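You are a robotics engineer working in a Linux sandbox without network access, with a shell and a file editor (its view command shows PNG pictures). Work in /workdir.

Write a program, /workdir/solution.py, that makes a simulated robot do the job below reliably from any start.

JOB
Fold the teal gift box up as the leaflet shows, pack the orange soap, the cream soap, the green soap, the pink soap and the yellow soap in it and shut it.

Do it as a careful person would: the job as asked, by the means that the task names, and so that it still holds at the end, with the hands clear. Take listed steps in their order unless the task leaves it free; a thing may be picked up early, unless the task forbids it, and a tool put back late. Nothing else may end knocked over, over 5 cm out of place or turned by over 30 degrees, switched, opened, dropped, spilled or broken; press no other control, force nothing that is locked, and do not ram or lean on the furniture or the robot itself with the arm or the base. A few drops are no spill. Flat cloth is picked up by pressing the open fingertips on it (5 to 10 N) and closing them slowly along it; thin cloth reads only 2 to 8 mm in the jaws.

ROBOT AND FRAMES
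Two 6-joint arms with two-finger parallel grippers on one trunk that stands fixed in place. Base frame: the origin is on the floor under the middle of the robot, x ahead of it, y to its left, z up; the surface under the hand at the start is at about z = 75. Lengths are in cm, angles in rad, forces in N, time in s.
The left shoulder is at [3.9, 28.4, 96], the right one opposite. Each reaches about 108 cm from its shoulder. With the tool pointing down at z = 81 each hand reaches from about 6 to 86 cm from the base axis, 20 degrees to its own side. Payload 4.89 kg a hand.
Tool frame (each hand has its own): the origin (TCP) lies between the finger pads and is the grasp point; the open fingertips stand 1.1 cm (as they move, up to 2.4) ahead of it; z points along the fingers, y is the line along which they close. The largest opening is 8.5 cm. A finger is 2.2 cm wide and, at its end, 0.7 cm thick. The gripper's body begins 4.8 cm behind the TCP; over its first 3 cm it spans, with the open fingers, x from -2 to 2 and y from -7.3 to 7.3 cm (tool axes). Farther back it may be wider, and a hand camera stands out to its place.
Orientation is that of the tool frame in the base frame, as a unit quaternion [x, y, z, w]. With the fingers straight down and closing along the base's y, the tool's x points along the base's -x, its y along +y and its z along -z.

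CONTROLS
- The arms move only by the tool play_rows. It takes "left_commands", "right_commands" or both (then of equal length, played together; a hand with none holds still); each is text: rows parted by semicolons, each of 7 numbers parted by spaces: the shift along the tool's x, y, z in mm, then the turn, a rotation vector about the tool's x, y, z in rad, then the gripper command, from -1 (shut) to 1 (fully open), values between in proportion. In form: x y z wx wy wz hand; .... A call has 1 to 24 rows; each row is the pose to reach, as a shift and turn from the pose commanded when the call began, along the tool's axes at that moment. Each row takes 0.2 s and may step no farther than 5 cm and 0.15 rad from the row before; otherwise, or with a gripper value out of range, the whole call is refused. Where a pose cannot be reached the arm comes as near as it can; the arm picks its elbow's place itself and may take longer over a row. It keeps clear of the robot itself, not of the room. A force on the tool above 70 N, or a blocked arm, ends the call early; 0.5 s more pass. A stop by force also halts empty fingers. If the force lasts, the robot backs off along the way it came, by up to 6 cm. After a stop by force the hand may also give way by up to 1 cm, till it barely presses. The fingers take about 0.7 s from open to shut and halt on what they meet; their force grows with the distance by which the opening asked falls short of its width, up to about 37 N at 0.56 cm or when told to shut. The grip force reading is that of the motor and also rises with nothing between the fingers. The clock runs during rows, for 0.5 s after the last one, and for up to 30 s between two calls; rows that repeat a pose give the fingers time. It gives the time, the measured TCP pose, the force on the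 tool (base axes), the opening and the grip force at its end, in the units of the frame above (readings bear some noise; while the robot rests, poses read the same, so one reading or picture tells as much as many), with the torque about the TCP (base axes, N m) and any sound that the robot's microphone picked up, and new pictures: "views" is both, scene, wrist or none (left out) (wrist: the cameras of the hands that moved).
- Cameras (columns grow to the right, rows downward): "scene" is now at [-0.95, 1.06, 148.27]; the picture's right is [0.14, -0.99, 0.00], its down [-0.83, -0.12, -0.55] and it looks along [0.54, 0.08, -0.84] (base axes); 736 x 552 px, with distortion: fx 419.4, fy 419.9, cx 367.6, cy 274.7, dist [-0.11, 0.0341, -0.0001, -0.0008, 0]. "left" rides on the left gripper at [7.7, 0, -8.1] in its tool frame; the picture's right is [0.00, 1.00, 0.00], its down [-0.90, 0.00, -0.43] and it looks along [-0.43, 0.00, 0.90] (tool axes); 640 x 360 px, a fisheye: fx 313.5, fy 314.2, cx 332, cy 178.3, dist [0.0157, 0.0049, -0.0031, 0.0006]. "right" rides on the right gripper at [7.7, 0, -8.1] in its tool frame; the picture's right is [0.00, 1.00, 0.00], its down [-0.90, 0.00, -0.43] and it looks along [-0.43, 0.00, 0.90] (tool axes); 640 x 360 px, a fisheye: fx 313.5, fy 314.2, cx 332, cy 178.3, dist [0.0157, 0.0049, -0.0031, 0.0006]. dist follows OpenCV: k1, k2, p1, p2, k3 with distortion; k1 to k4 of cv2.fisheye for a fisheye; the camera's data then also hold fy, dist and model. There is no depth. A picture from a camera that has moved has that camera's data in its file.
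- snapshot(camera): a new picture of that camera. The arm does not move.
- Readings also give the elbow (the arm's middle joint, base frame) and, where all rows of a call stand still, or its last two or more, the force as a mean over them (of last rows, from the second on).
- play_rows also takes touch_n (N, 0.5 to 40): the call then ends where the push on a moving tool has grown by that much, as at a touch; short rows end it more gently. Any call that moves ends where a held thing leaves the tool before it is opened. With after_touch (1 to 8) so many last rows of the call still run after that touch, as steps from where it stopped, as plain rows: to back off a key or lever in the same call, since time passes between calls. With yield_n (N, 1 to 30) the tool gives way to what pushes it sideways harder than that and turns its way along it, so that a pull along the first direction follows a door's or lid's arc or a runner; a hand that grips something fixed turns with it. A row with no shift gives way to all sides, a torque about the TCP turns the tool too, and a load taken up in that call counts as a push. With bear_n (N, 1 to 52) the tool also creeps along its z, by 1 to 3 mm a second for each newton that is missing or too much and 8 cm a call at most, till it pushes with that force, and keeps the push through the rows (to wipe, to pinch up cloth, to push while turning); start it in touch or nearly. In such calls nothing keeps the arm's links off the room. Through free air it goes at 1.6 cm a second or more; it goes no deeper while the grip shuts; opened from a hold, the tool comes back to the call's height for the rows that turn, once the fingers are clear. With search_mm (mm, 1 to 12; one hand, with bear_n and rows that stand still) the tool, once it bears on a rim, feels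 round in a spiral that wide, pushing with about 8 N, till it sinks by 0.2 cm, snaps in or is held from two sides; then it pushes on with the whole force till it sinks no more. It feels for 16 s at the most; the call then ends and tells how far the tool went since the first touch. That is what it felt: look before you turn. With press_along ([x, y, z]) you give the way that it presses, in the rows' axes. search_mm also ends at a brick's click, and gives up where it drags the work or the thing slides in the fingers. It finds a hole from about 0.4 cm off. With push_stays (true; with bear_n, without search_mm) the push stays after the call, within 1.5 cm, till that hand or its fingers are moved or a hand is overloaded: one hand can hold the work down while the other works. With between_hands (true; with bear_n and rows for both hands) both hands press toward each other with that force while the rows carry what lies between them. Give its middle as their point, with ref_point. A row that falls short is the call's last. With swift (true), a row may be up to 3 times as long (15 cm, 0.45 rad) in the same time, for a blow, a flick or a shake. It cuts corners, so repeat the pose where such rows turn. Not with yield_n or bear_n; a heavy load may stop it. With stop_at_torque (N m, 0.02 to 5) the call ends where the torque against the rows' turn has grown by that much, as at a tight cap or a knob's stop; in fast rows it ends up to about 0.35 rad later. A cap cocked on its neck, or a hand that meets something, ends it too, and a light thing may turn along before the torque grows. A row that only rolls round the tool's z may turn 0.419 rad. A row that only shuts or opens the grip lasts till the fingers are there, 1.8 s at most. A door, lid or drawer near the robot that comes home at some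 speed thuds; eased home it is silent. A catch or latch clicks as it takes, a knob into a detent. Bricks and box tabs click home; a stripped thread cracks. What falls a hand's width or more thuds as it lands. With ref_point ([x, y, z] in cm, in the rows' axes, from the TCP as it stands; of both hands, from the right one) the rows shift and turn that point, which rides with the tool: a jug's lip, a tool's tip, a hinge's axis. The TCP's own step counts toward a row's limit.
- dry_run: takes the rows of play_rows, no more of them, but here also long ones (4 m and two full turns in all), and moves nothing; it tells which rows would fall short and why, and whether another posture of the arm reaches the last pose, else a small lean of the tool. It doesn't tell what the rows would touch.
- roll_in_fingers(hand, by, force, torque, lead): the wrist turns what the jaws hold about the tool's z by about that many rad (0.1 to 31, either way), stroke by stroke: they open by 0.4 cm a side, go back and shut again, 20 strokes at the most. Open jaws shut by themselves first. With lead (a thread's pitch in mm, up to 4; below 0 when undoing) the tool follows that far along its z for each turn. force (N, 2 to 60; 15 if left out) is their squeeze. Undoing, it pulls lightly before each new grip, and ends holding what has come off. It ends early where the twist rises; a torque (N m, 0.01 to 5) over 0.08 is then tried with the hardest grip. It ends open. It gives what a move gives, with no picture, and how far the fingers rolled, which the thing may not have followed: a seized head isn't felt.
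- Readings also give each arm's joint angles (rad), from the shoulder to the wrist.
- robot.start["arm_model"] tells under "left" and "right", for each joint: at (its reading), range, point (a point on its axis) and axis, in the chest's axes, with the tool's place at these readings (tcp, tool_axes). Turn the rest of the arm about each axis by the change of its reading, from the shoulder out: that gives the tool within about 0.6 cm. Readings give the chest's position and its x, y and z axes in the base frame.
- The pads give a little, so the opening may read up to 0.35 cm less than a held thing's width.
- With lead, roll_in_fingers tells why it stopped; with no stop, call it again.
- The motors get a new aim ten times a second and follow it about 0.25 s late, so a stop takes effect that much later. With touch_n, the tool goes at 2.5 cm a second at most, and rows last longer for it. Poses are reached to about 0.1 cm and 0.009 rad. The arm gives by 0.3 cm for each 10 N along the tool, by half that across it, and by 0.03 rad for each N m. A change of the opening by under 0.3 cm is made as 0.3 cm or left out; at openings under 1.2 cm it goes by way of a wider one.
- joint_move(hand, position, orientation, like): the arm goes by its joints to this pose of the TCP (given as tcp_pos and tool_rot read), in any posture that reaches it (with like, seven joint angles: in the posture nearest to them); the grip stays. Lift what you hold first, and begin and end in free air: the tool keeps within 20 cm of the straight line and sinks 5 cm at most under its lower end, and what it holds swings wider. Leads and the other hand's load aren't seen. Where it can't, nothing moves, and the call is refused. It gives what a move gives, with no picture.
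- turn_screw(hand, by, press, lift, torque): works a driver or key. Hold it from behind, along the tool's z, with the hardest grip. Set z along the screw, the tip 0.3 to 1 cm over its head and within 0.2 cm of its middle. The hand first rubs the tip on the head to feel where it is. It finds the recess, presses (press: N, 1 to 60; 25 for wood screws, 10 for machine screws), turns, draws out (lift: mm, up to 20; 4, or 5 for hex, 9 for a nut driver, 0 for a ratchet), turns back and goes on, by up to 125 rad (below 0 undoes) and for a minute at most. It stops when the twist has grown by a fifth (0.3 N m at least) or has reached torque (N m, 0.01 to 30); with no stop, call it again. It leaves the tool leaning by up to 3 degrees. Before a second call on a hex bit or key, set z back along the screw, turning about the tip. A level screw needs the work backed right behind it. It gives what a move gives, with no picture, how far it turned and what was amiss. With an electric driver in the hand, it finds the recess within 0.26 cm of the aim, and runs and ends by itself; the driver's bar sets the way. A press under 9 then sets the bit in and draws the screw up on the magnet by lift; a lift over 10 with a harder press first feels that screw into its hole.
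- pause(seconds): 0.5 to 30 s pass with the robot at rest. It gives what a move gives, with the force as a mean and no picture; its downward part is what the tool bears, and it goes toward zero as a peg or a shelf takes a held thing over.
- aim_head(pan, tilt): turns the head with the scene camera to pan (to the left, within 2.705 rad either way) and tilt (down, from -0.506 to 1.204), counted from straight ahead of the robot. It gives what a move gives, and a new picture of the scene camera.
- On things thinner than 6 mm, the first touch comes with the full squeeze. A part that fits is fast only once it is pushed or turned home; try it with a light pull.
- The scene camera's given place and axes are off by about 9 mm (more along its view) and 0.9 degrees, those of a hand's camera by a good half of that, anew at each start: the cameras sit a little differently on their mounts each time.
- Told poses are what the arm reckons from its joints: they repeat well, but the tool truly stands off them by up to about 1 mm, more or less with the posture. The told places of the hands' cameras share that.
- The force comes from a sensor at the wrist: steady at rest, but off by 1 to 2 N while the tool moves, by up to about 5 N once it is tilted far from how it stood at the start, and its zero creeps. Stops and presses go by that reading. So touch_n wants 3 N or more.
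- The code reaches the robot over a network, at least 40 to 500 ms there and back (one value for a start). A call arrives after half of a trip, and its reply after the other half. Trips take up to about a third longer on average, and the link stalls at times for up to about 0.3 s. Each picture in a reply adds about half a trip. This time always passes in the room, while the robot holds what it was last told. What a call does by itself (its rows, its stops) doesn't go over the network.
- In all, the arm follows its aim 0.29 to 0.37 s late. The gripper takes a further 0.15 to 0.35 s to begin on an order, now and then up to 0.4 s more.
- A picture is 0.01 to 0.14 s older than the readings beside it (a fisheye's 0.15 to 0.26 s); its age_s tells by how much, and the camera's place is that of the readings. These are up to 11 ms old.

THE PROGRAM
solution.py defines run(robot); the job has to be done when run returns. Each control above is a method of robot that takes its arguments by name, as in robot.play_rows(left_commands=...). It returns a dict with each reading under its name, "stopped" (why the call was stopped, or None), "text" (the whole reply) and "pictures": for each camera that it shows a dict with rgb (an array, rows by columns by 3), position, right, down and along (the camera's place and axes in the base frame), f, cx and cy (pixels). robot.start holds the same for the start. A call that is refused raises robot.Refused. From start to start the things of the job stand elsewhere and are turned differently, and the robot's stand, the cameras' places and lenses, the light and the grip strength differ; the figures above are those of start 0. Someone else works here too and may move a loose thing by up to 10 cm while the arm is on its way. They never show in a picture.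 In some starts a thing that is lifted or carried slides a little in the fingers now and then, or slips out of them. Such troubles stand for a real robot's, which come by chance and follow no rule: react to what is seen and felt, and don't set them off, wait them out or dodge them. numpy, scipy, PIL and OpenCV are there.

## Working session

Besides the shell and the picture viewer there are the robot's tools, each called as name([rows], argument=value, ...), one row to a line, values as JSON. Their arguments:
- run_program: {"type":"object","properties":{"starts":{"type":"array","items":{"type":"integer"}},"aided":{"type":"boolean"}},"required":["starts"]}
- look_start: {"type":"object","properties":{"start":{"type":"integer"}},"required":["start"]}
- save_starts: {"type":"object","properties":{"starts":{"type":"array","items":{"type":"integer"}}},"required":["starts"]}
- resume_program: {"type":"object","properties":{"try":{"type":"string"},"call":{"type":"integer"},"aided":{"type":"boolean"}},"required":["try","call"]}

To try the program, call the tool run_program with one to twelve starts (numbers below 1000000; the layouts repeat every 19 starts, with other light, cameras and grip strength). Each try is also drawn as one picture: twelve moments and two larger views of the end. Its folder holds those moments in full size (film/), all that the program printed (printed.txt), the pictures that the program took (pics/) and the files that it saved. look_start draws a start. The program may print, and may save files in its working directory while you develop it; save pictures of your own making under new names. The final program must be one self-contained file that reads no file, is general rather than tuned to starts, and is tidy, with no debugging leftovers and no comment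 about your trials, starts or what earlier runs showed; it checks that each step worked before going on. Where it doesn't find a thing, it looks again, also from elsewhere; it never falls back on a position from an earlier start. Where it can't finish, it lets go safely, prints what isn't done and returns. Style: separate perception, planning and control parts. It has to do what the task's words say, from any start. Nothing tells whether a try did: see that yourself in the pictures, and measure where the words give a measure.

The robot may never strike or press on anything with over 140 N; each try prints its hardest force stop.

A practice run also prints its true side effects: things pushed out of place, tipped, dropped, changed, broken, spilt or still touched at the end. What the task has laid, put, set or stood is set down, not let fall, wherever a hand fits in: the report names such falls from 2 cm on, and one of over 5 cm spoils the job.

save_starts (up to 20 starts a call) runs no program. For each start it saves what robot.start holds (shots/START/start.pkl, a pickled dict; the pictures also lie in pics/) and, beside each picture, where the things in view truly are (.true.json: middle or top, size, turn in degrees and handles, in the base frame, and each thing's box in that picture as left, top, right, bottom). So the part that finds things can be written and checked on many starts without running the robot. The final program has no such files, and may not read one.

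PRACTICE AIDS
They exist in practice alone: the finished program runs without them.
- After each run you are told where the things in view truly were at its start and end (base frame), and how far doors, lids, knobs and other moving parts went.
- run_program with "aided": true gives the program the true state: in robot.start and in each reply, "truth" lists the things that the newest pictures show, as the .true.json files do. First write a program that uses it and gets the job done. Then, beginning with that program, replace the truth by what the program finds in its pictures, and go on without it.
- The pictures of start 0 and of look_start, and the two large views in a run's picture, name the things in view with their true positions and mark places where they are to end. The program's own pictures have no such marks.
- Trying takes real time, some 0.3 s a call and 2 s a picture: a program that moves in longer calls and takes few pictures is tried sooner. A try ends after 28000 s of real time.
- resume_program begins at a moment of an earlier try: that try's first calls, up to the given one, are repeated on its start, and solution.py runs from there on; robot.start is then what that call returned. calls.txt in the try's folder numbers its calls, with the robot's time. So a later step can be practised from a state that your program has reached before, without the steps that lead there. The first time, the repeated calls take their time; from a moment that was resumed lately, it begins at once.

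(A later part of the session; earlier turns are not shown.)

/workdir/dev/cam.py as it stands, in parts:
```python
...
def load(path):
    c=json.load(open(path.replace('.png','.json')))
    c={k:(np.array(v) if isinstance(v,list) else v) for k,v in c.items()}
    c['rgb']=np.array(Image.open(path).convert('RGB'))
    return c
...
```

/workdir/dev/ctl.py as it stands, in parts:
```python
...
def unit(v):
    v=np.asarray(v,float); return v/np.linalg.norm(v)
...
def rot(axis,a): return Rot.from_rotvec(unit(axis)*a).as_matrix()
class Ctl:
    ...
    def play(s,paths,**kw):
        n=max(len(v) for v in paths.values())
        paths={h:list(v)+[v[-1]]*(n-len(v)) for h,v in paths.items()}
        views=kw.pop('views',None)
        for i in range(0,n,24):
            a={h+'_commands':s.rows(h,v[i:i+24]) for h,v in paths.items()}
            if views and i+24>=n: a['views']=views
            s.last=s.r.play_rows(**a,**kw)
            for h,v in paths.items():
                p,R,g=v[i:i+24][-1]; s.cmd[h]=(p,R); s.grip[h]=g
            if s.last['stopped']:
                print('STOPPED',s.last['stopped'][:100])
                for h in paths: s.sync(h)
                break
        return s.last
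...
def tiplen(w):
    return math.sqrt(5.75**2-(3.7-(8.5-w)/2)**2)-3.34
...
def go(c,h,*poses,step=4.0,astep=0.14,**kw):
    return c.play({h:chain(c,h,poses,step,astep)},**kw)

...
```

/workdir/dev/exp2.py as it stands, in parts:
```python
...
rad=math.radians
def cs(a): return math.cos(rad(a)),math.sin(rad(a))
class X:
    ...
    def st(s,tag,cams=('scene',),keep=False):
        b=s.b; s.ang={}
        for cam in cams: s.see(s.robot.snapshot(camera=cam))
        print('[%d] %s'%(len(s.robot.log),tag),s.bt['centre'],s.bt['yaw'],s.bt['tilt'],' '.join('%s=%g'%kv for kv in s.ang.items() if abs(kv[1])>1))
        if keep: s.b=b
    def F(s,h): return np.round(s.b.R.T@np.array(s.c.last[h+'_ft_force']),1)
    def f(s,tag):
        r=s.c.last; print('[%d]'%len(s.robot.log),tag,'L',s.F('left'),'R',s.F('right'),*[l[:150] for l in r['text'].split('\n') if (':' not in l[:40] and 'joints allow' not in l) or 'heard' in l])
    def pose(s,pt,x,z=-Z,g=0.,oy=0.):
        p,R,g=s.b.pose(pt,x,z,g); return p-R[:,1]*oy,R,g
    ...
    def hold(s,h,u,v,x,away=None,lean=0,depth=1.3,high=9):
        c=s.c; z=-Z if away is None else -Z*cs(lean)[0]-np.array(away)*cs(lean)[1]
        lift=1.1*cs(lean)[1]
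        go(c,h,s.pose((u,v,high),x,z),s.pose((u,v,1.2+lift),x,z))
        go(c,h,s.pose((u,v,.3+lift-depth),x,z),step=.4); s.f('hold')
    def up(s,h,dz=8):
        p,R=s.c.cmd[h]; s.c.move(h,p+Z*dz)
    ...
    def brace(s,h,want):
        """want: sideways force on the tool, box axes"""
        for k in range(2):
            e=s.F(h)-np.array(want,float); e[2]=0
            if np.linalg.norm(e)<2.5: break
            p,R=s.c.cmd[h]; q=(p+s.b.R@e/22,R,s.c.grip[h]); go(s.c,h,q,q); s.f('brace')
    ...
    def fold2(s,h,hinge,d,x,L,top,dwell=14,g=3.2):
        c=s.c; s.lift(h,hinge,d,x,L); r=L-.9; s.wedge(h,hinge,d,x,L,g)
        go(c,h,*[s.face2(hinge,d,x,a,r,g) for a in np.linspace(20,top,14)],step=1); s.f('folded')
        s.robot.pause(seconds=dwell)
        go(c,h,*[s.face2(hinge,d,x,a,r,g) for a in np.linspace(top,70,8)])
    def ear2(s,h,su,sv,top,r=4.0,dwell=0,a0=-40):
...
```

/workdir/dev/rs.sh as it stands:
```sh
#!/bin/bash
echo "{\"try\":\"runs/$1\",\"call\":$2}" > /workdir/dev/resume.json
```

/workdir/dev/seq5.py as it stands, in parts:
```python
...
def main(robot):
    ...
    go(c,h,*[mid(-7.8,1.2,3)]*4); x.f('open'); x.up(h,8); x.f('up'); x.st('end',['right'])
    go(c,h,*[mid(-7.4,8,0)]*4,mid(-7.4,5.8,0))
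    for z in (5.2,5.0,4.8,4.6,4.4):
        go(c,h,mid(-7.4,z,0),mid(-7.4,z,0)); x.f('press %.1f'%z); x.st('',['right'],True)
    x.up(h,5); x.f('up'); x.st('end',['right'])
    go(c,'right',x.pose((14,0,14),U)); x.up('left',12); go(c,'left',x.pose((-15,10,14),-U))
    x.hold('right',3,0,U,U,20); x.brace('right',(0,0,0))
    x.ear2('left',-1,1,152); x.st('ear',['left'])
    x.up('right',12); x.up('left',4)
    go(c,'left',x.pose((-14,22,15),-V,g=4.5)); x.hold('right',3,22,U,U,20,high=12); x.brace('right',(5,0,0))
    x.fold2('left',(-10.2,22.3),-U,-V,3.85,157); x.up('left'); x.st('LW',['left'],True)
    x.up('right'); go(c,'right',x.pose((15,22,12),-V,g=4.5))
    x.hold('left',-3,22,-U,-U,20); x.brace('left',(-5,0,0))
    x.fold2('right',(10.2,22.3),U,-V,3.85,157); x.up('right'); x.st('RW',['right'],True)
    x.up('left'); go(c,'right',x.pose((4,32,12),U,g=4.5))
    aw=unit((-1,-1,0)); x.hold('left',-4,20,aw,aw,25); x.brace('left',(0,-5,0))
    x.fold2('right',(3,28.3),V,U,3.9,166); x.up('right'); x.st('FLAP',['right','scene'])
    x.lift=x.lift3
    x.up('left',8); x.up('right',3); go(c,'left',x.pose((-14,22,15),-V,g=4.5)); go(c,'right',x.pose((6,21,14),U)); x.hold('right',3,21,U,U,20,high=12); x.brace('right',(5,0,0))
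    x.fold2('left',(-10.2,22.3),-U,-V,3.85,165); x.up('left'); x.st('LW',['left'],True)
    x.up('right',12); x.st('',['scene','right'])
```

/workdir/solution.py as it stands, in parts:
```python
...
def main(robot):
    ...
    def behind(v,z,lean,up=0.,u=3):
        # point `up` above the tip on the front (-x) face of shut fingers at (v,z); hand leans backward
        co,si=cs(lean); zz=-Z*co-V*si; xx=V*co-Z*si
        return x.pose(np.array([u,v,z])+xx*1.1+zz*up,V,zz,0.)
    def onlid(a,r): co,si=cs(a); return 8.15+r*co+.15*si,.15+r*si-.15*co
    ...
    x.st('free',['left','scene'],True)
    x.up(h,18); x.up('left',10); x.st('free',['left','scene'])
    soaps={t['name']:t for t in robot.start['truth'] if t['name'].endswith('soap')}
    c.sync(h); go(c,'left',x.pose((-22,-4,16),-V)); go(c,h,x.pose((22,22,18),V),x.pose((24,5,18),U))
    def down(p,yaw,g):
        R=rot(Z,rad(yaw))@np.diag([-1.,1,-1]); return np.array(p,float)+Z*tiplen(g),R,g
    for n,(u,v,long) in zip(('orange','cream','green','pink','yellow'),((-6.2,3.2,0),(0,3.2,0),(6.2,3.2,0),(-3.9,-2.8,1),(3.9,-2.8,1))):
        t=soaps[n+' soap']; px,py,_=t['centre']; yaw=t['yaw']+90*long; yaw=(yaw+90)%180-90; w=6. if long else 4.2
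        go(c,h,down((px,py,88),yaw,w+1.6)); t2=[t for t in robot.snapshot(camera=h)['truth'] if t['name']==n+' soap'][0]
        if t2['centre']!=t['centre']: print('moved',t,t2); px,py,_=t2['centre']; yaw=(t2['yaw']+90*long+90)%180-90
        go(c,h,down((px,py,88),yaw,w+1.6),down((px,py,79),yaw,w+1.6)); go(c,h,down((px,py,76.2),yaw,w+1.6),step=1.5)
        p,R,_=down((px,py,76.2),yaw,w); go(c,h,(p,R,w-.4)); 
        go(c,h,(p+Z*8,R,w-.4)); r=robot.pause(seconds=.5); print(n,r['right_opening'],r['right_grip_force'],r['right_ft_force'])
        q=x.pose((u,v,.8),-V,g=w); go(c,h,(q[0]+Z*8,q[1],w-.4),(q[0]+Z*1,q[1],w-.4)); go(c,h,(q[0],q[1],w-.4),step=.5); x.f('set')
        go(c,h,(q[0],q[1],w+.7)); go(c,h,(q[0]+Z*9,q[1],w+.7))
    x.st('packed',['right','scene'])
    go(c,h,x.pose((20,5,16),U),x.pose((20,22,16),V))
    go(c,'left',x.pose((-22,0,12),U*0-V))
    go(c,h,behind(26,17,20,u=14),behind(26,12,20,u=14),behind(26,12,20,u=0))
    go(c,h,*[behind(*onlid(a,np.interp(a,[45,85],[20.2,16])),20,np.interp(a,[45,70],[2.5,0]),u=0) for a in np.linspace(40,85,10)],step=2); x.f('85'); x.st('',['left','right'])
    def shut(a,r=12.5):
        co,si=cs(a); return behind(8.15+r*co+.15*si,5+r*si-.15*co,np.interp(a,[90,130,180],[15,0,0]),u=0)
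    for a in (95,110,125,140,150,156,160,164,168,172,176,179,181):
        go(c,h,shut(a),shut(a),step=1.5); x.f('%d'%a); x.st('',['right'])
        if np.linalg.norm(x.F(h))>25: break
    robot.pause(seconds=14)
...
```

resume_program(try="runs/041_start4", call=325, aided=true)

```text
start 4: the program ran to its end; ended at 710 s after 35 calls; force stops 0; side effects: soap box on the floor; picture: runs/042_start4/film.png
truly, at the start (base frame, cm): teal gift box middle [47.3, 5.0, 75.1], turned -92.0 degrees; orange soap middle [43.2, -36.1, 76.8], turned 4.0 degrees; teal gift box inside top [47.4, 4.9, 75.3], turned -92.0 degrees; cream soap middle [53.1, -32.0, 76.8], turned -3.0 degrees; green soap middle [43.1, -28.1, 76.8], turned -1.0 degrees; pink soap middle [53.0, -24.0, 76.8], turned 6.0 degrees; yellow soap middle [43.0, -20.1, 76.8], turned 2.0 degrees; clothes peg jaw middle [63.3, -57.9, 86.0], turned to -0.0 degrees (shut 0.0, open 18.0); clothes peg middle [59.9, -57.9, 86.0], turned -92.0 degrees; clothes peg jaw middle [58.9, -57.9, 86.0], turned to -0.0 degrees (shut 0.0, open 18.0); clothes peg middle [64.4, -57.9, 86.0], turned -91.0 degrees; clothes peg jaw middle [67.2, -57.8, 86.0], turned to -0.0 degrees (shut 0.0, open 18.0); clothes peg middle [56.1, -57.9, 86.0], turned -89.0 degrees; clothes peg middle [68.2, -57.7, 86.0], turned -89.0 degrees; clothes peg jaw middle [55.0, -57.9, 86.0], turned to -0.0 degrees (shut 0.0, open 18.0); clothes peg middle [59.3, -66.5, 86.0], turned -93.0 degrees
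truly, at the end (base frame, cm): orange soap middle [43.0, 11.8, 1.4], turned -76.0 degrees; cream soap middle [46.0, -37.3, 76.8], turned 0.0 degrees; pink soap middle [39.1, 16.9, 1.4], turned 66.0 degrees; yellow soap middle [41.7, 4.6, 1.4], turned 129.0 degrees; gift box leaflet middle [82.7, 45.4, 88.3], turned -106.0 degrees; soap board middle [48.1, -28.1, 75.4], turned 1.0 degrees
truly, parts that move: clothes peg jaw turns from 0 (shut) to 18 (open) degrees: -0 at the start, -0 to -0 on the way, -0 at the end; clothes peg jaw turns from 0 (shut) to 18 (open) degrees: -0 at the start, -0 to -0 on the way, -0 at the end; clothes peg jaw turns from 0 (shut) to 18 (open) degrees: -0 at the start, -0 to -0 on the way, -0 at the end; clothes peg jaw turns from 0 (shut) to 18 (open) degrees: -0 at the start, -0 to -0 on the way, -0 at the end; teal gift box wall top turns from 90 (shut) to 0 (open) degrees: 85 at the start, 85 to 85.2 on the way, 85.2 at the end; teal gift box left side turns from 90 (shut) to 0 (open) degrees: 89.9 at the start, 89.9 to 89.9 on the way, 89.9 at the end; teal gift box inner wall turns from 90 (shut) to 0 (open) degrees: 94.1 at the start, 93.9 to 94.1 on the way, 93.9 at the end; teal gift box left front ear turns from 90 (shut) to 0 (open) degrees: 89.6 at the start, 89.6 to 89.6 on the way, 89.6 at the end
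==== resumed after call 325
[328] 85 L [-0.3  0.1  0.5] R [ 0.2 -0.2 -0.9]
[330]  [46.0, 1.9, 75.1] -107.0 0 FLAP=91.9 LID=4.6 LW=96.1 RW=90.9 BW=82.2 LS=89.9 LB=91.9 RB=91.6 RS=89.5
[331] 95 L [-0.6  0.6  0.7] R [-0.2  0.3 -0.5]
[332]  [46.0, 1.9, 75.1] -107.0 0 FLAP=91.9 LID=5.7 LW=96.1 RW=90.9 LS=89.9 BW=89.6 RB=91.6 LB=91.9 RS=89.5
[333] 110 L [-0.8  0.6  0.6] R [-1.   0.3  0.6]
[334]  [44.4, 2.4, 75.1] -107.0 0 FLAP=91.9 LID=11.5 LW=96 RW=90.9 LS=89.9 BW=90.6 RB=91.6 LB=91.9 WT=85
[335] 125 L [-0.7  0.4  0.8] R [-0.1  0.5  0.9]
[336]  [40.9, 3.5, 75.1] -107.0 0 FLAP=91.9 LID=18 LW=96 RW=90.9 BW=90.6 LS=89.9 RB=91.6 LB=92 WT=85
[337] 140 L [-0.7  0.3  0.6] R [-0.1  0.6  0.9]
[338]  [37.3, 4.6, 75.1] -107.0 0 LID=34.4 FLAP=91.8 LW=96 RW=90.9 BW=90.6 WT=85 LB=92 RB=91.6 IW=94.1
[339] 150 L [-0.6  0.2  0.6] R [-0.1  0.8  0.4]
[340]  [34.3, 5.5, 75.1] -106.0 0 LID=49.5 FLAP=91.8 LW=96 RW=90.9 WT=85 BW=90.6 IW=94.1 FW=89.4 LB=92
[341] 156 L [-0.6  0.6  0.6] R [0.2 0.3 0.7]
[342]  [32.0, 6.2, 75.2] -105.0 2 LID=58.1 FLAP=91.8 LW=96 RW=90.9 WT=85 BW=90.6 IW=94.1 FW=89.4 LB=92
[343] 160 L [-0.8  0.4  0.7] R [ 0.2 -0.3  1.5]
[344]  [31.1, 6.3, 75.4] -102.0 10 LID=63.1 FLAP=91.8 LW=96 WT=85 RW=90.9 BW=90.6 IW=94.1 FW=89.4 LS=89.9
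[345] 164 L [-0.6  0.6  0.6] R [-0.8 -0.5  0.9]
[346]  [31.1, 6.3, 75.5] -101.0 18 LID=66.3 FLAP=91.8 WT=85 LW=96 BW=90.6 IW=94.1 RW=90.9 FW=89.4 LS=89.9
[347] 168 L [-0.4  0.5  0.8] R [-0.7 -0.6  1.6]
[348]  [31.1, 6.3, 75.5] -101.0 19 LID=70.4 FLAP=91.8 WT=85 LW=96 IW=94.1 BW=90.6 FW=89.4 RW=90.9 LS=89.9
[349] 172 L [-0.5  0.5  0.7] R [ 2.5 -0.5 10.1]
[350]  [31.0, 6.4, 75.5] -101.0 20 LID=73.9 FLAP=91.9 WT=85.2 LW=96 IW=93.9 BW=90.6 FW=89.4 RW=90.9 LS=89.9
[351] 176 L [-0.6  0.4  0.6] R [ 7.6 -2.1 29.6]
[352]  [31.0, 6.4, 75.5] -101.0 20 LID=73.9 FLAP=91.8 WT=85.2 LW=96 IW=93.9 BW=90.6 FW=89.4 RW=90.9 LS=89.9
[356] up [30.8, 6.5, 75.4] -101.0 20 LID=68.8 FLAP=91.8 WT=85.2 LW=96 BW=90.3 IW=93.9 RW=90.9 FW=89.4 LS=89.9
[360] up [24.2, 6.6, 10.2] -76.0 75
```

```bash
cd /workdir; python3 - <<'EOF'
s=open('solution.py').read()
s=s[:s.index("    go(c,'left',x.pose((-22,0,12),U*0-V))")]
s+="""    def stop(v,z): return x.pose((-3,v,z),-V,-Z*cs(20)[0]+V*cs(20)[1],5)
    go(c,'left',x.pose((-10,-12,16),-V,g=5),stop(-11,10),stop(-10.5,2.5),stop(-9.35,2.5),step=3); x.f('stop')
    go(c,h,behind(26,17,20,u=14),behind(26,12,20,u=14),behind(26,12,20,u=2))
    go(c,h,*[behind(*onlid(a,np.interp(a,[45,85],[20.2,16])),20,np.interp(a,[45,70],[2.5,0]),u=2) for a in np.linspace(40,85,10)],step=2); x.f('85'); x.st('',['left','right'],True)
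    def shut(a,r=10):
        co,si=cs(a); return behind(8.15+r*co+.15*si,5+r*si-.15*co,np.interp(a,[90,130,180],[20,10,10]),u=2)
    for a in (95,110,125,140,150,156,160,164,168,172,176,179,181):
        go(c,h,shut(a),shut(a),step=1.5); x.f('%d'%a); x.st('',['left','right'],True)
        if np.linalg.norm(x.F(h))>25: break
    robot.pause(seconds=14)
    x.up(h,2); x.st('up',['left','right'],True); x.up(h,8); x.st('up',['left','right','scene'],True)
"""
open('solution.py','w').write(s)
EOF
```

```text
(no output)
```

resume_program(try="runs/041_start4", call=325, aided=true)

```text
start 4: the program ran to its end; ended at 709 s after 43 calls; force stops 0; side effects: soap box front is still touched; soap box lid is still touched; picture: runs/043_start4/film.png
truly, at the start (base frame, cm): teal gift box middle [47.3, 5.0, 75.1], turned -92.0 degrees; orange soap middle [43.2, -36.1, 76.8], turned 4.0 degrees; teal gift box inside top [47.4, 4.9, 75.3], turned -92.0 degrees; cream soap middle [53.1, -32.0, 76.8], turned -3.0 degrees; green soap middle [43.1, -28.1, 76.8], turned -1.0 degrees; pink soap middle [53.0, -24.0, 76.8], turned 6.0 degrees; yellow soap middle [43.0, -20.1, 76.8], turned 2.0 degrees; clothes peg jaw middle [63.3, -57.9, 86.0], turned to -0.0 degrees (shut 0.0, open 18.0); clothes peg middle [59.9, -57.9, 86.0], turned -92.0 degrees; clothes peg jaw middle [58.9, -57.9, 86.0], turned to -0.0 degrees (shut 0.0, open 18.0); clothes peg middle [64.4, -57.9, 86.0], turned -91.0 degrees; clothes peg jaw middle [67.2, -57.8, 86.0], turned to -0.0 degrees (shut 0.0, open 18.0); clothes peg middle [56.1, -57.9, 86.0], turned -89.0 degrees; clothes peg middle [68.2, -57.7, 86.0], turned -89.0 degrees; clothes peg jaw middle [55.0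, -57.9, 86.0], turned to -0.0 degrees (shut 0.0, open 18.0); clothes peg middle [59.3, -66.5, 86.0], turned -93.0 degrees
truly, at the end (base frame, cm): teal gift box middle [46.0, 1.8, 75.1], turned -108.0 degrees; orange soap middle [51.1, 6.8, 76.4], turned -17.0 degrees; teal gift box inside top [46.2, 1.8, 75.3], turned -108.0 degrees; cream soap middle [46.0, -37.3, 76.8], turned 0.0 degrees; green soap middle [47.3, -5.1, 76.4], turned -18.0 degrees; pink soap middle [44.5, 6.4, 76.4], turned 73.0 degrees; yellow soap middle [42.1, -1.1, 76.4], turned 72.0 degrees; teal gift box wall top middle [38.6, 4.2, 80.0], turned to 87.7 degrees (shut 90.0, open 0.0); teal gift box front wall middle [38.3, 4.3, 77.6], turned to 89.4 degrees (shut 90.0, open 0.0); teal gift box lid flap middle [44.2, 2.4, 89.9], turned to 91.9 degrees (shut 90.0, open 0.0); teal gift box lid middle [50.3, 0.5, 85.5], turned to 57.8 degrees (shut 90.0, open 0.0); teal gift box right lid wing middle [45.7, -8.7, 84.5], turned to 90.9 degrees (shut 90.0, open 0.0); teal gift box left side middle [49.3, 12.0, 77.6], turned to 89.9 degrees (shut 90.0, open 0.0); teal gift box left lid wing middle [51.9, 10.5, 84.5], turned to 96.0 degrees (shut 90.0, open 0.0); teal gift box right side middle [42.8, -8.3, 77.6], turned to 89.5 degrees (shut 90.0, open 0.0); teal gift box left back ear middle [55.8, 7.1, 77.6], turned to 91.9 degrees (shut 90.0, open 0.0)
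truly, parts that move: clothes peg jaw turns from 0 (shut) to 18 (open) degrees: -0 at the start, -0 to -0 on the way, -0 at the end; clothes peg jaw turns from 0 (shut) to 18 (open) degrees: -0 at the start, -0 to -0 on the way, -0 at the end; clothes peg jaw turns from 0 (shut) to 18 (open) degrees: -0 at the start, -0 to -0 on the way, -0 at the end; clothes peg jaw turns from 0 (shut) to 18 (open) degrees: -0 at the start, -0 to -0 on the way, -0 at the end; teal gift box right lid wing turns from 90 (shut) to 0 (open) degrees: 90.9 at the start, 90.9 to 90.9 on the way, 90.9 at the end; teal gift box left side turns from 90 (shut) to 0 (open) degrees: 89.9 at the start, 89.9 to 89.9 on the way, 89.9 at the end; teal gift box lid flap turns from 90 (shut) to 0 (open) degrees: 91.9 at the start, 91.8 to 91.9 on the way, 91.9 at the end; teal gift box lid turns from 90 (shut) to 0 (open) degrees: 0.2 at the start, 0.2 to 74.1 on the way, 57.8 at the end
==== resumed after call 325
[326] stop L [ 0.8 -0.1  0.7] R [-0.5 -0.5  0. ]
[328] 85 L [1.  0.6 0.8] R [-0.2  0.2  0. ]
[330]  [46.1, 1.9, 75.1] -107.0 0 WT=85 FW=89.4 IW=94.1 LID=4.6 RW=90.9 LS=89.9 LW=96.1 BW=82.4 RB=91.6 FLAP=91.9
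[331] 95 L [0.9 0.4 0.7] R [-0.3  0.4 -0.3]
[333]  [46.1, 1.9, 75.1] -107.0 0 WT=85 FW=89.4 LID=5.5 FLAP=91.9 RW=90.9 LS=89.9 LW=96.1 BW=90.2 RB=91.6
[334] 110 L [ 1.  -0.8  0.5] R [-0.5  1.6 -0.1]
[336]  [46.0, 1.8, 75.2] -108.0 0 WT=85 FW=89.4 LID=19 FLAP=91.9 RW=90.9 LS=89.9 LW=96.1 BW=90.6 RB=91.6
[337] 125 L [ 1.  -1.2  0.9] R [-0.4  1.2  0.4]
[339]  [46.0, 1.8, 75.1] -108.0 0 WT=85 FW=89.4 LID=34 FLAP=91.9 RW=90.9 LS=89.9 LW=96.1 BW=90.6 RB=91.6 RS=89.5
[340] 140 L [ 1.1 -0.5  0.7] R [-0.3  0.7  0.4]
[342]  [46.0, 1.8, 75.1] -108.0 0 WT=85 FW=89.4 LID=48.8 FLAP=91.9 RW=90.9 LS=89.9 BW=90.6 LW=96 RB=91.6
[343] 150 L [ 1.  -0.5  0.8] R [-0.5  0.6  0.4]
[345]  [46.0, 1.8, 75.1] -108.0 0 WT=85 FW=89.4 LID=58.6 FLAP=91.9 RW=90.9 BW=90.6 LS=89.9 LW=96 RS=89.5
[346] 156 L [ 1.  -0.1  0.8] R [-0.1  0.7  1.1]
[348]  [46.1, 1.8, 75.1] -108.0 0 WT=85 LID=64.7 FW=89.4 FLAP=91.9 RW=90.9 BW=90.6 RS=89.5 LW=96 LS=89.9
[349] 160 L [1.  0.1 0.8] R [-0.5 -0.8  1.4]
[351]  [46.1, 1.8, 75.1] -108.0 0 WT=85 LID=68.7 FW=89.4 FLAP=91.9 RW=90.9 BW=90.6 RS=89.5 LW=96 RB=91.6
[352] 164 L [ 1.  -0.1  1. ] R [-0.3 -0.3  1.3]
[354]  [46.1, 1.8, 75.1] -108.0 0 LID=72.6 WT=85 FW=89.4 FLAP=91.9 RW=90.9 BW=90.6 RS=89.5 LW=96 RB=91.6
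[355] 168 L [ 0.9 -0.   0.8] R [ 1.6  2.  10.1]
[357]  [46.1, 1.8, 75.1] -108.0 0 LID=73.9 WT=85.1 FW=89.4 FLAP=91.9 RW=90.9 BW=90.6 RS=89.5 RB=91.6 LW=96
[358] 172 L [1.1 0.4 0.9] R [ 5.1  3.5 26.4]
[360]  [46.1, 1.8, 75.1] -108.0 0 LID=74 WT=85.9 FW=89.4 FLAP=91.8 RW=90.9 BW=90.6 RS=89.5 RB=91.6 LW=96
[364] up [46.0, 1.9, 75.1] -108.0 0 WT=87.7 FW=89.4 LID=70.1 FLAP=91.9 RW=90.9 RS=89.5 BW=90.5 LW=96 LS=89.9
[368] up [46.0, 1.8, 75.1] -108.0 0 WT=87.7 FW=89.4 FLAP=91.9 LID=57.7 RW=90.9 LS=89.9 LW=96 RS=89.5 LB=91.9
```

```bash
cd /workdir; ls runs | tail -4; tail -14 solution.py; cat dev/resume.json; ls runs/043_start4/pics | tr '\n' ' '
```

```text
040_start4
041_start4
042_start4
043_start4
        go(c,h,(q[0],q[1],w+.7)); go(c,h,(q[0]+Z*9,q[1],w+.7))
    x.st('packed',['right','scene'])
    go(c,h,x.pose((20,5,16),U),x.pose((20,22,16),V))
    def stop(v,z): return x.pose((-3,v,z),-V,-Z*cs(20)[0]+V*cs(20)[1],5)
    go(c,'left',x.pose((-10,-12,16),-V,g=5),stop(-11,10),stop(-10.5,2.5),stop(-9.35,2.5),step=3); x.f('stop')
    go(c,h,behind(26,17,20,u=14),behind(26,12,20,u=14),behind(26,12,20,u=2))
    go(c,h,*[behind(*onlid(a,np.interp(a,[45,85],[20.2,16])),20,np.interp(a,[45,70],[2.5,0]),u=2) for a in np.linspace(40,85,10)],step=2); x.f('85'); x.st('',['left','right'],True)
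    def shut(a,r=10):
        co,si=cs(a); return behind(8.15+r*co+.15*si,5+r*si-.15*co,np.interp(a,[90,130,180],[20,10,10]),u=2)
    for a in (95,110,125,140,150,156,160,164,168,172,176,179,181):
        go(c,h,shut(a),shut(a),step=1.5); x.f('%d'%a); x.st('',['left','right'],True)
        if np.linalg.norm(x.F(h))>25: break
    robot.pause(seconds=14)
    x.up(h,2); x.st('up',['left','right'],True); x.up(h,8); x.st('up',['left','right','scene'],True)
{"try":"runs/041_start4","call":325}
388_left.json 388_left.png 389_right.json 389_right.png 391_left.json 391_left.png 392_right.json 392_right.png 394_left.json 394_left.png 395_right.json 395_right.png 397_left.json 397_left.png 398_right.json 398_right.png 400_left.json 400_left.png 401_right.json 401_right.png 403_left.json 403_left.png 404_right.json 404_right.png 406_left.json 406_left.png 407_right.json 407_right.png 409_left.json 409_left.png 410_right.json 410_right.png 412_left.json 412_left.png 413_right.json 413_right.png 415_left.json 415_left.png 416_right.json 416_right.png 418_left.json 418_left.png 419_right.json 419_right.png 423_left.json 423_left.png 424_right.json 424_right.png 426_left.json 426_left.png 427_right.json 427_right.png 428_scene.json 428_scene.png 
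```

```bash
cd /workdir; python3 - <<'EOF'
s=open('solution.py').read()
s=s[:s.index("    def stop(v,z): return x.pose((-3")]
s+="""    def stop(v,z): return x.pose((-3,v,z),-V,-Z*cs(8)[0]+V*cs(8)[1],5)
    go(c,'left',x.pose((-10,-12,16),-V,g=5),stop(-7.9,10),stop(-7.9,6),step=3); go(c,'left',stop(-7.9,4.9),stop(-7.9,4.9),step=.4); x.f('stop')
    go(c,h,behind(26,17,20,u=14),behind(26,12,20,u=14),behind(26,12,20,u=2))
    go(c,h,*[behind(*onlid(a,np.interp(a,[45,85],[20.2,16])),20,np.interp(a,[45,70],[2.5,0]),u=2) for a in np.linspace(40,85,10)],step=2); x.f('85'); x.st('',['right'],True)
    def shut(a,r=10):
        co,si=cs(a); return behind(8.15+r*co+.15*si,5+r*si-.15*co,np.interp(a,[90,130,180],[20,15,15]),u=2)
    go(c,h,*[shut(a) for a in (95,110,125,140)],step=1.5)
    for a in (150,156,160,164,168,171,0,174,177,179,181,183):
        if a==0:
            go(c,'left',stop(-8.5,5.6),stop(-10,7),stop(-12,12),step=1); x.st('left off',['left','right'],True); continue
        go(c,h,shut(a),shut(a),step=1.5); x.f('%d'%a); x.st('',['left'],True)
        if np.linalg.norm(x.F(h))>25: break
    robot.pause(seconds=14)
    x.up(h,2); x.st('up',['left','right'],True); x.up(h,8); x.st('up',['left','right','scene'],True)
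"""
open('solution.py','w').write(s)
EOF
```

```text
(no output)
```

resume_program(try="runs/041_start4", call=325, aided=true)

```text
start 4: the program ran to its end; ended at 713 s after 39 calls; force stops 0; side effects: soap box lid is still touched; picture: runs/044_start4/film.png
truly, at the start (base frame, cm): teal gift box middle [47.3, 5.0, 75.1], turned -92.0 degrees; orange soap middle [43.2, -36.1, 76.8], turned 4.0 degrees; teal gift box inside top [47.4, 4.9, 75.3], turned -92.0 degrees; cream soap middle [53.1, -32.0, 76.8], turned -3.0 degrees; green soap middle [43.1, -28.1, 76.8], turned -1.0 degrees; pink soap middle [53.0, -24.0, 76.8], turned 6.0 degrees; yellow soap middle [43.0, -20.1, 76.8], turned 2.0 degrees; clothes peg jaw middle [63.3, -57.9, 86.0], turned to -0.0 degrees (shut 0.0, open 18.0); clothes peg middle [59.9, -57.9, 86.0], turned -92.0 degrees; clothes peg jaw middle [58.9, -57.9, 86.0], turned to -0.0 degrees (shut 0.0, open 18.0); clothes peg middle [64.4, -57.9, 86.0], turned -91.0 degrees; clothes peg jaw middle [67.2, -57.8, 86.0], turned to -0.0 degrees (shut 0.0, open 18.0); clothes peg middle [56.1, -57.9, 86.0], turned -89.0 degrees; clothes peg middle [68.2, -57.7, 86.0], turned -89.0 degrees; clothes peg jaw middle [55.0, -57.9, 86.0], turned to -0.0 degrees (shut 0.0, open 18.0); clothes peg middle [59.3, -66.5, 86.0], turned -93.0 degrees
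truly, at the end (base frame, cm): teal gift box middle [46.1, 1.9, 75.1], turned -107.0 degrees; orange soap middle [51.0, 6.9, 76.4], turned -17.0 degrees; teal gift box inside top [46.2, 1.9, 75.3], turned -107.0 degrees; cream soap middle [46.0, -37.3, 76.8], turned 0.0 degrees; green soap middle [47.3, -5.0, 76.4], turned -17.0 degrees; pink soap middle [44.5, 6.4, 76.4], turned 73.0 degrees; yellow soap middle [42.1, -1.0, 76.4], turned 73.0 degrees; teal gift box lid flap middle [42.5, 3.0, 88.4], turned to 91.6 degrees (shut 90.0, open 0.0); teal gift box lid middle [49.2, 0.9, 84.9], turned to 59.7 degrees (shut 90.0, open 0.0); teal gift box wall top middle [38.6, 4.2, 80.0], turned to 85.0 degrees (shut 90.0, open 0.0); teal gift box right lid wing middle [44.8, -8.4, 83.7], turned to 90.9 degrees (shut 90.0, open 0.0); teal gift box front wall middle [38.2, 4.3, 77.6], turned to 89.4 degrees (shut 90.0, open 0.0); teal gift box inner wall middle [38.9, 4.1, 77.7], turned to 94.1 degrees (shut 90.0, open 0.0); teal gift box left lid wing middle [50.8, 10.9, 83.7], turned to 96.0 degrees (shut 90.0, open 0.0); teal gift box right side middle [42.9, -8.3, 77.6], turned to 89.5 degrees (shut 90.0, open 0.0); teal gift box back wall middle [54.3, -0.7, 77.5], turned to 79.0 degrees (shut 90.0, open 0.0)
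truly, parts that move: clothes peg jaw turns from 0 (shut) to 18 (open) degrees: -0 at the start, -0 to -0 on the way, -0 at the end; clothes peg jaw turns from 0 (shut) to 18 (open) degrees: -0 at the start, -0 to -0 on the way, -0 at the end; clothes peg jaw turns from 0 (shut) to 18 (open) degrees: -0 at the start, -0 to -0 on the way, -0 at the end; clothes peg jaw turns from 0 (shut) to 18 (open) degrees: -0 at the start, -0 to -0 on the way, -0 at the end; teal gift box right lid wing turns from 90 (shut) to 0 (open) degrees: 90.9 at the start, 90.9 to 90.9 on the way, 90.9 at the end; teal gift box left side turns from 90 (shut) to 0 (open) degrees: 89.9 at the start, 89.9 to 89.9 on the way, 89.9 at the end; teal gift box lid flap turns from 90 (shut) to 0 (open) degrees: 91.9 at the start, 91.3 to 108.3 on the way, 91.6 at the end; teal gift box lid turns from 90 (shut) to 0 (open) degrees: 0.2 at the start, 0.2 to 93.4 on the way, 59.7 at the end
==== resumed after call 325
[327] stop L [-0.5 -0.3  8.9] R [-0.4 -0.7  0.2]
[329] 85 L [-0.3 -0.3  9. ] R [ 0.   0.3 -0.4]
[330]  [46.0, 1.9, 75.1] -107.0 0 WT=85 FLAP=91.9 IW=94.1 FW=89.4 LID=4.5 RW=90.9 LS=89.9 LW=96.1 BW=82.2
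[332] 150 L [-0.1 -0.8  9.5] R [-0.4 -0.7  1.4]
[333]  [46.0, 1.9, 75.1] -107.0 0 WT=85 LID=58.7 FLAP=91.9 IW=94.1 FW=89.4 RW=90.9 LW=96.1 BW=90.6 LS=89.9
[334] 156 L [-0.1 -0.8  9.1] R [0.1 1.8 1.9]
[335]  [46.0, 1.9, 75.1] -107.0 0 WT=85 LID=64.3 FLAP=97.6 IW=94.1 FW=89.4 RW=90.9 LW=96.1 BW=90.6 LS=89.9
[336] 160 L [ 0.  -0.8  9.3] R [-0.3 -0.6  2. ]
[337]  [46.1, 1.9, 75.1] -107.0 0 FLAP=102.3 WT=85 LID=68.3 IW=94.1 FW=89.4 RW=90.9 LW=96 BW=90.6 RS=89.5
[338] 164 L [-0.1 -0.9  9.4] R [-0.9  1.   1.8]
[339]  [46.1, 1.9, 75.1] -107.0 0 FLAP=105.6 LID=72.1 WT=85 IW=94.1 FW=89.4 RW=90.9 LW=96 BW=90.6 RS=89.5
[340] 168 L [-0.1 -0.8  9.3] R [ 0.8 -0.2  2.7]
[341]  [46.1, 1.9, 75.1] -107.0 0 FLAP=106.9 LID=76.4 WT=85 IW=94.1 FW=89.4 RW=90.9 BW=90.6 LW=96 RS=89.5
[342] 171 L [-0.1 -0.9  9.2] R [0.4 1.6 5.4]
[343]  [46.1, 1.9, 75.1] -107.0 0 LID=79.8 FLAP=108.3 WT=85 IW=94.1 FW=89.4 RW=90.9 BW=90.2 RS=89.5 LW=96
[346] left off [46.1, 1.9, 75.1] -107.0 0 LID=81 FLAP=96 WT=85 RW=90.9 IW=94.1 FW=89.4 BW=90.5 RS=89.5 RB=91.6
[347] 174 L [0.2 0.8 0.5] R [-0.5 -1.4  1.2]
[348]  [46.1, 1.9, 75.1] -107.0 0 LID=84.7 FLAP=94.4 WT=85 RW=90.9 IW=94.1 FW=89.4 BW=90.6 RS=89.5 RB=91.6
[349] 177 L [0.2 0.7 0.4] R [-0.4 -1.3  1.2]
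[350]  [46.0, 1.9, 75.1] -107.0 0 LID=88.6 WT=85 FLAP=93.2 IW=94.1 RW=90.9 FW=89.4 BW=90.5 RS=89.5 RB=91.6
[351] 179 L [-0.   0.7  0.3] R [-0.5 -0.8  1.1]
[352]  [46.0, 1.9, 75.1] -107.0 0 LID=91.2 WT=85 IW=94.1 RW=90.9 FW=89.4 BW=90.5 RS=89.5 RB=91.6 LW=96
[353] 181 L [0.2 0.8 0.4] R [ 0.9 -1.4  7.2]
[354]  [46.0, 1.9, 75.1] -107.0 0 LID=92.4 WT=85 IW=94.1 RW=90.9 FW=89.4 BW=90.1 RS=89.5 RB=91.2 LW=96
[355] 183 L [0.3 0.6 0.2] R [ 2.9 -0.7 15.4]
[356]  [46.0, 1.9, 75.1] -107.0 0 LID=93.4 WT=85 IW=94.1 RW=90.9 FW=89.4 BW=89.1 RS=89.5 RB=89.8 LW=96
[360] up [46.1, 1.9, 75.1] -107.0 0 LID=85.8 FLAP=91.3 WT=85 RW=90.9 IW=94.1 FW=89.4 RS=89.5 BW=87 RB=89.9
[364] up [46.1, 1.9, 75.1] -107.0 0 FLAP=91.6 LID=59.7 WT=85 RW=90.9 FW=89.4 IW=94.1 LW=96 RS=89.5 BW=79
```

```bash
cd /workdir; cp solution.py dev/seq6.py; python3 - <<'EOF'
import pickle
d=pickle.load(open('runs/035_start4/log.pkl','rb'))
print([(i+1,k) for i,(n,k,r) in enumerate(d['log']) if n in('snapshot','pause') and 120<i<165])
s=open('dev/seq5.py').read()
s=s[:s.index("    x.up('right',12); x.up('left',4)\n")]
s+='''    x.lift=x.lift3
    x.ear2('left',-1,1,156,dwell=14,a0=40); x.st('ear',['left']); x.up('right',12)
    go(c,'right',x.pose((15,8,14),U))
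    x.hold('left',-3,0,-U,-U,20,high=12); x.brace('left',(0,0,0))
    x.ear2('right',1,1,156,dwell=14,a0=40); x.st('ear',['right']); x.up('left',12); x.up('right',4)
    go(c,'left',x.pose((-14,22,15),-V,g=4.5)); x.hold('right',3,22,U,U,20,high=12); x.brace('right',(5,0,0))
    x.fold2('left',(-10.2,22.3),-U,-V,3.85,100,dwell=.5); x.up('left'); x.st('LW',['left'],True)
    x.up('right'); go(c,'right',x.pose((15,22,12),-V,g=4.5))
    x.hold('left',-3,22,-U,-U,20); x.brace('left',(-5,0,0))
    x.fold2('right',(10.2,22.3),U,-V,3.85,100,dwell=.5); x.up('right'); x.st('RW',['right'],True)
    x.up('left'); go(c,'right',x.pose((4,32,12),U,g=4.5))
    aw=unit((-1,-1,0)); x.hold('left',-4,20,aw,aw,25); x.brace('left',(0,-5,0))
    x.fold2('right',(3,28.3),V,U,3.9,150,dwell=6); x.up('right'); x.up('left',12); x.st('FLAP',['right','scene'])
    h='right'
    go(c,'left',x.pose((-12,6,16),unit((-1,-1,0)))); aw=unit((-1,-.3,0)); x.hold('left',-3,0,aw,aw,22,high=12); x.brace('left',(0,0,0))
    def lidp(a,r,n):
        co,si=cs(a); return np.array([3,8.15+r*co-n*si,.15+r*si+n*co])
    def flap(a,g,n=1.6,ln=None):
        ln=a if ln is None else ln
        return x.pose(lidp(a,20.2,n),U,-Z*cs(ln)[0]+V*cs(ln)[1],g)
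    go(c,h,x.pose((3,28,12),U,g=3),flap(0,3,5,ln=-8),flap(0,3,ln=-8)); go(c,h,flap(0,0,ln=-8)); x.f('pinch %.2f'%c.last['right_opening'])
    go(c,h,*[flap(a,0,ln=a*1.1-8) for a in (*range(5,56,5),50,45,40,35,30)],step=1.5); x.f('back')
    go(c,h,flap(30,4,ln=25)); go(c,h,flap(30,4,9,ln=25)); x.st('free',['right','left','scene'],True)
    def behind(v,z,lean,up=0.,u=3):
        co,si=cs(lean); zz=-Z*co-V*si; xx=V*co-Z*si
        return x.pose(np.array([u,v,z])+xx*1.1+zz*up,V,zz,0.)
    def onlid(a,r): co,si=cs(a); return 8.15+r*co+.15*si,.15+r*si-.15*co
    x.up(h,4); go(c,h,x.pose((3,28,18),V),behind(32,10,25),behind(30,2.5,30))
    go(c,h,*[behind(*onlid(a,20.2),30,2.5) for a in np.linspace(12,55,12)],step=2)
    go(c,h,*[behind(*onlid(a,np.interp(a,[60,88],[17.5,7])),30) for a in np.linspace(60,92,10)],step=2); x.f('92'); x.st('',['left','right'],True)
    # holder to the wall top; pre-fold the lid crease
    def stop(v,z): return x.pose((-3,v,z),-V,-Z*cs(8)[0]+V*cs(8)[1],5)
    go(c,h,*[behind(*onlid(a,np.interp(a,[60,88],[17.5,7])),30) for a in np.linspace(92,60,10)],*[behind(*onlid(a,20.2),30,2.5) for a in np.linspace(55,35,5)],step=2)
    x.up('left',10); x.st('',['left'])
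    go(c,'left',x.pose((-3,-8,12),-V,g=5),stop(-7.9,10),stop(-7.9,6),step=3); go(c,'left',stop(-7.9,4.8),stop(-7.9,4.8),step=.4); x.f('stop')
    go(c,h,*[behind(*onlid(a,np.interp(a,[45,85],[20.2,16])),20,np.interp(a,[45,70],[2.5,0]),u=2) for a in np.linspace(40,85,10)],step=2)
    def shut(a,r=10,u=2):
        co,si=cs(a); return behind(8.15+r*co+.15*si,5+r*si-.15*co,np.interp(a,[90,130,180],[20,15,15]),u=u)
    go(c,h,*[shut(a) for a in (95,110,125,135)],step=1.5); x.f('135'); x.st('',['left'],True)
    go(c,h,shut(145),step=1.5); x.f('145'); x.st('',['left'],True); robot.pause(seconds=10)
    go(c,h,*[shut(a) for a in (135,125,110,95)],*[behind(*onlid(a,np.interp(a,[45,85],[20.2,16])),20,np.interp(a,[45,70],[2.5,0]),u=2) for a in np.linspace(85,45,6)],step=2); x.st('rest',['left','scene'],True)
    go(c,h,behind(26,14,10,u=16)); go(c,h,x.pose((20,16,18),V),x.pose((24,5,18),U)); x.up('left',6); go(c,'left',x.pose((-22,-4,16),-V))
    soaps={t['name']:t for t in robot.start['truth'] if t['name'].endswith('soap')}
    def down(p,yaw,g):
        R=rot(Z,rad(yaw))@np.diag([-1.,1,-1]); return np.array(p,float)+Z*tiplen(g),R,g
    for n,(u,v,long) in zip(('orange','cream','green','pink','yellow'),((-6.2,3.2,0),(0,3.2,0),(6.2,3.2,0),(-3.9,-2.8,1),(3.9,-2.8,1))):
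        t=soaps[n+' soap']; w=6. if long else 4.2
        for k in range(3):
            px,py,_=t['centre']; yaw=(t['yaw']+90*long+90)%180-90
            go(c,h,down((px,py,88),yaw,w+1.6),down((px,py,81),yaw,w+1.6)); t2=[t for t in robot.snapshot(camera=h)['truth']+robot.snapshot(camera='scene')['truth'] if t['name']==n+' soap'][0]
            if t2['centre']==t['centre']: break
            print('moved',n); t=t2
        go(c,h,down((px,py,76.2),yaw,w+1.6),step=1.5)
        p,R,_=down((px,py,76.2),yaw,w); go(c,h,(p,R,w-.4)); go(c,h,(p+Z*8,R,w-.4)); print(n,c.last['right_opening'])
        q=x.pose((u,v,.8),-V,g=w); go(c,h,(q[0]+Z*8,q[1],w-.4),(q[0]+Z*1,q[1],w-.4)); go(c,h,(q[0],q[1],w-.4),step=.5)
        go(c,h,(q[0],q[1],w+.7)); go(c,h,(q[0]+Z*9,q[1],w+.7))
    go(c,h,x.pose((22,-4,16),-V)); x.st('packed',['right','scene'])
'''
open('solution.py','w').write(s)
c=open('dev/ctl.py').read()
c=c.replace("""            if s.last['stopped']:""","""            short=[k for k in s.last if 'out of reach' in k]
            if short and getattr(s,'strict',0): print('SHORT',short,s.last[short[0]]); raise SystemExit
            if s.last['stopped'] and getattr(s,'strict',0): print('STOP',s.last['stopped'][:90]); raise SystemExit
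            if s.last['stopped']:""")
open('dev/ctl.py','w').write(c)
s=open('solution.py').read().replace("    x.lift=x.lift3\n","    x.lift=x.lift3; c.strict=1\n"); open('solution.py','w').write(s)
EOF
```

```text
[(131, {'camera': 'left'}), (147, {'seconds': 14}), (150, {'camera': 'left'}), (162, {'seconds': 14}), (165, {'camera': 'right'})]
```

```bash
cd /workdir; dev/rs.sh 035_start4 131
```

```text
(no output)
```

resume_program(try="runs/035_start4", call=131, aided=true)

```text
start 4: the program ran to its end; ended at 581 s after 166 calls; force stops 0; side effects: none; picture: runs/045_start4/film.png
truly, at the start (base frame, cm): teal gift box middle [47.3, 5.0, 75.1], turned -92.0 degrees; orange soap middle [43.2, -36.1, 76.8], turned 4.0 degrees; teal gift box inside top [47.4, 4.9, 75.3], turned -92.0 degrees; cream soap middle [53.1, -32.0, 76.8], turned -3.0 degrees; green soap middle [43.1, -28.1, 76.8], turned -1.0 degrees; pink soap middle [53.0, -24.0, 76.8], turned 6.0 degrees; yellow soap middle [43.0, -20.1, 76.8], turned 2.0 degrees; clothes peg jaw middle [63.3, -57.9, 86.0], turned to -0.0 degrees (shut 0.0, open 18.0); clothes peg middle [59.9, -57.9, 86.0], turned -92.0 degrees; clothes peg jaw middle [58.9, -57.9, 86.0], turned to -0.0 degrees (shut 0.0, open 18.0); clothes peg middle [64.4, -57.9, 86.0], turned -91.0 degrees; clothes peg jaw middle [67.2, -57.8, 86.0], turned to -0.0 degrees (shut 0.0, open 18.0); clothes peg middle [56.1, -57.9, 86.0], turned -89.0 degrees; clothes peg middle [68.2, -57.7, 86.0], turned -89.0 degrees; clothes peg jaw middle [55.0, -57.9, 86.0], turned to -0.0 degrees (shut 0.0, open 18.0); clothes peg middle [59.3, -66.5, 86.0], turned -93.0 degrees
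truly, at the end (base frame, cm): teal gift box middle [42.8, 27.5, 75.1], turned -139.0 degrees; orange soap middle [48.8, 28.6, 76.4], turned -40.0 degrees; teal gift box inside top [42.9, 27.4, 75.3], turned -139.0 degrees; cream soap middle [43.0, 30.0, 77.6], turned -29.0 degrees; green soap middle [41.0, 24.2, 76.4], turned -36.0 degrees; pink soap middle [44.7, 6.8, 76.1], turned 73.0 degrees; yellow soap middle [42.3, -0.7, 76.1], turned 72.0 degrees; teal gift box lid flap middle [52.0, 16.9, 94.2], turned to 79.5 degrees (shut 90.0, open 0.0); teal gift box lid middle [51.7, 17.2, 86.0], turned to 26.7 degrees (shut 90.0, open 0.0); teal gift box left lid wing middle [59.7, 25.7, 86.7], turned to 43.9 degrees (shut 90.0, open 0.0); teal gift box left back ear middle [53.8, 26.9, 77.6], turned to 91.8 degrees (shut 90.0, open 0.0); teal gift box right lid wing middle [42.3, 10.7, 86.7], turned to 48.5 degrees (shut 90.0, open 0.0); teal gift box back wall middle [49.2, 20.1, 76.9], turned to 46.9 degrees (shut 90.0, open 0.0); teal gift box left side middle [50.8, 34.5, 77.6], turned to 89.9 degrees (shut 90.0, open 0.0); teal gift box right back ear middle [41.9, 16.4, 77.6], turned to 90.9 degrees (shut 90.0, open 0.0); teal gift box wall top middle [37.6, 33.4, 80.0], turned to 85.2 degrees (shut 90.0, open 0.0)
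truly, parts that move: clothes peg jaw turns from 0 (shut) to 18 (open) degrees: -0 at the start, -0 to -0 on the way, -0 at the end; clothes peg jaw turns from 0 (shut) to 18 (open) degrees: -0 at the start, -0 to -0 on the way, -0 at the end; clothes peg jaw turns from 0 (shut) to 18 (open) degrees: -0 at the start, -0 to -0 on the way, -0 at the end; clothes peg jaw turns from 0 (shut) to 18 (open) degrees: -0 at the start, -0 to -0 on the way, -0 at the end; teal gift box left side turns from 90 (shut) to 0 (open) degrees: 0 at the start, 0 to 144.8 on the way, 89.9 at the end; teal gift box right side turns from 90 (shut) to 0 (open) degrees: 0 at the start, 0 to 145.1 on the way, 89.5 at the end; teal gift box left back ear turns from 90 (shut) to 0 (open) degrees: 0 at the start, -24.3 to 154 on the way, 91.8 at the end; teal gift box left front ear turns from 90 (shut) to 0 (open) degrees: -0 at the start, -24.3 to 111.9 on the way, 90 at the end
 LS=89.9 RB=91.7 IW=94.1 LB=92.2 LF=89.6 WT=85 FW=89.4 RS=89.6
[154] hold L [-0.1 -0.1  0.4] R [ 3.2 -6.8 26.5]
[155] brace L [-0.1  0.1  0.6] R [ 2.2  0.9 25.2]
[156] brace L [-0.1  0.1  0.6] R [ 8.   0.5 25.6]
[158] table L [ 0.1 -0.2  2.7] R [ 7.9  0.3 25.4]
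[159] push z0 -0.22 L [-16.7  -3.1   4.4] R [ 8.3  0.8 25.4]
[160] lifted L [-16.2  -4.9   6. ] R [ 8.2  0.9 25.4]
[163] folded L [-5.2 -2.1  2.2] R [ 7.3  0.7 25.7]
[167] LW [46.6, 1.7, 75.2] -107.0 0 LW=50 RB=91.7 LB=92.2 RS=89.6 LS=89.9
[171] hold L [-0.5 -7.5 27.6] R [-0.4 -0.5  0.2]
[172] brace L [-4.5 -0.1 25.4] R [-0.6 -0.2 -0.1]
[174] table L [-4.4  0.1 25.4] R [-0.4 -0.2  1.6]
[175] push z0 -0.23 L [-4.8  0.2 25. ] R [13.6 -1.2  5.6]
[176] lifted L [-6.1  0.  24.9] R [15.5 -0.7  4.7]
[179] folded L [-6.  -0.2 25.4] R [ 4.5 -0.5  0.3]
[183] RW [46.5, 1.9, 75.2] -107.0 0 LW=50 RW=48.4 LB=92.2 RB=91.7 LS=89.9
[187] hold L [ 0.5 -5.5 27.3] R [ 0.  -0.8  0.5]
[189] table L [ 0.6 -5.3 27.4] R [ 0.4 -0.7  1.6]
[190] push z0 -0.22 L [ 0.6 -5.3 27.6] R [-0.9  6.1  2.8]
[191] more L [ 0.4 -6.2 28.1] R [ 0.1 13.5  1.1]
[192] lifted L [ 0.4 -7.2 27.8] R [ 1.3 13.1  2.5]
[195] folded L [ 0.4 -6.5 27.8] R [-0.8  1.9  3.9]
[201] FLAP [46.3, 2.1, 75.2] -108.0 0 FLAP=78.9 LW=50 LB=92.2 RW=48.4 RB=91.7 LS=89.9 RS=89.6
[204] hold L [ 0.2 -6.5 34. ] R [-0.  -0.9 -0.8]
[205] brace L [ 0.8  1.6 32.3] R [ 0.1 -1.1 -0.8]
[207] pinch 0.32 L [ 0.6  1.6 32.3] R [ 0.7  1.7 -0.1]
[209] back L [ 0.6  1.7 32.6] R [-2.2 -0.2  0.9]
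[214] free [46.3, 2.1, 75.1] -108.0 0 LS=89.9 IW=94.1 WT=85 FW=89.4 LB=92.1 BW=12.1 RB=91.7 RS=89.6 FLAP=79
[218] 92 L [ 0.4  1.4 32.3] R [-0.4  1.8 -0.1]
[220]  [46.3, 2.1, 75.1] -108.0 0 LID=5 LS=89.9 BW=89.8 IW=94.1 RB=91.7 WT=85 FW=89.4 LB=92.1 RW=48.3
[223]  [46.2, 2.2, 75.1] -108.0 0 FLAP=79 WT=85 LS=89.9 RW=48.3 IW=94.1 LF=89.6 FW=89.4 LB=92.1
[225] stop L [ 0.1 -0.6  9. ] R [ 0.2 -0.8 -1.1]
[227] 135 L [ 0.  -2.9 10.1] R [0.  0.3 0.8]
[228]  [46.0, 2.3, 75.1] -108.0 0 WT=85.2 LID=42.7 IW=93.9 FW=90.5 FLAP=78 RW=48.3 LS=89.9 BW=90.6 LW=49.9
[229] 145 L [-0.6 -4.7 10. ] R [1.5 4.8 7.7]
[230]  [46.0, 2.3, 75.1] -108.0 0 WT=85.2 LID=50.7 IW=93.9 FW=90.2 FLAP=77.4 RW=43.8 LS=89.9 BW=90.6 LW=44.2
[234] rest [46.0, 2.2, 75.1] -108.0 0 WT=85.2 IW=93.9 FW=90.5 LID=27 FLAP=77.3 LS=89.9 RW=43.5 RS=89.5 LB=92.2
orange 4.2
moved cream
moved cream
cream 4.2
green 4.2
pink 6.0
yellow 6.0
[297] packed [42.8, 27.5, 75.1] -139.0 0 FLAP=79.5 LID=26.7 LW=43.9 RW=48.5 LB=91.8 BW=46.9 LS=89.9 RB=90.9 WT=85.2
```

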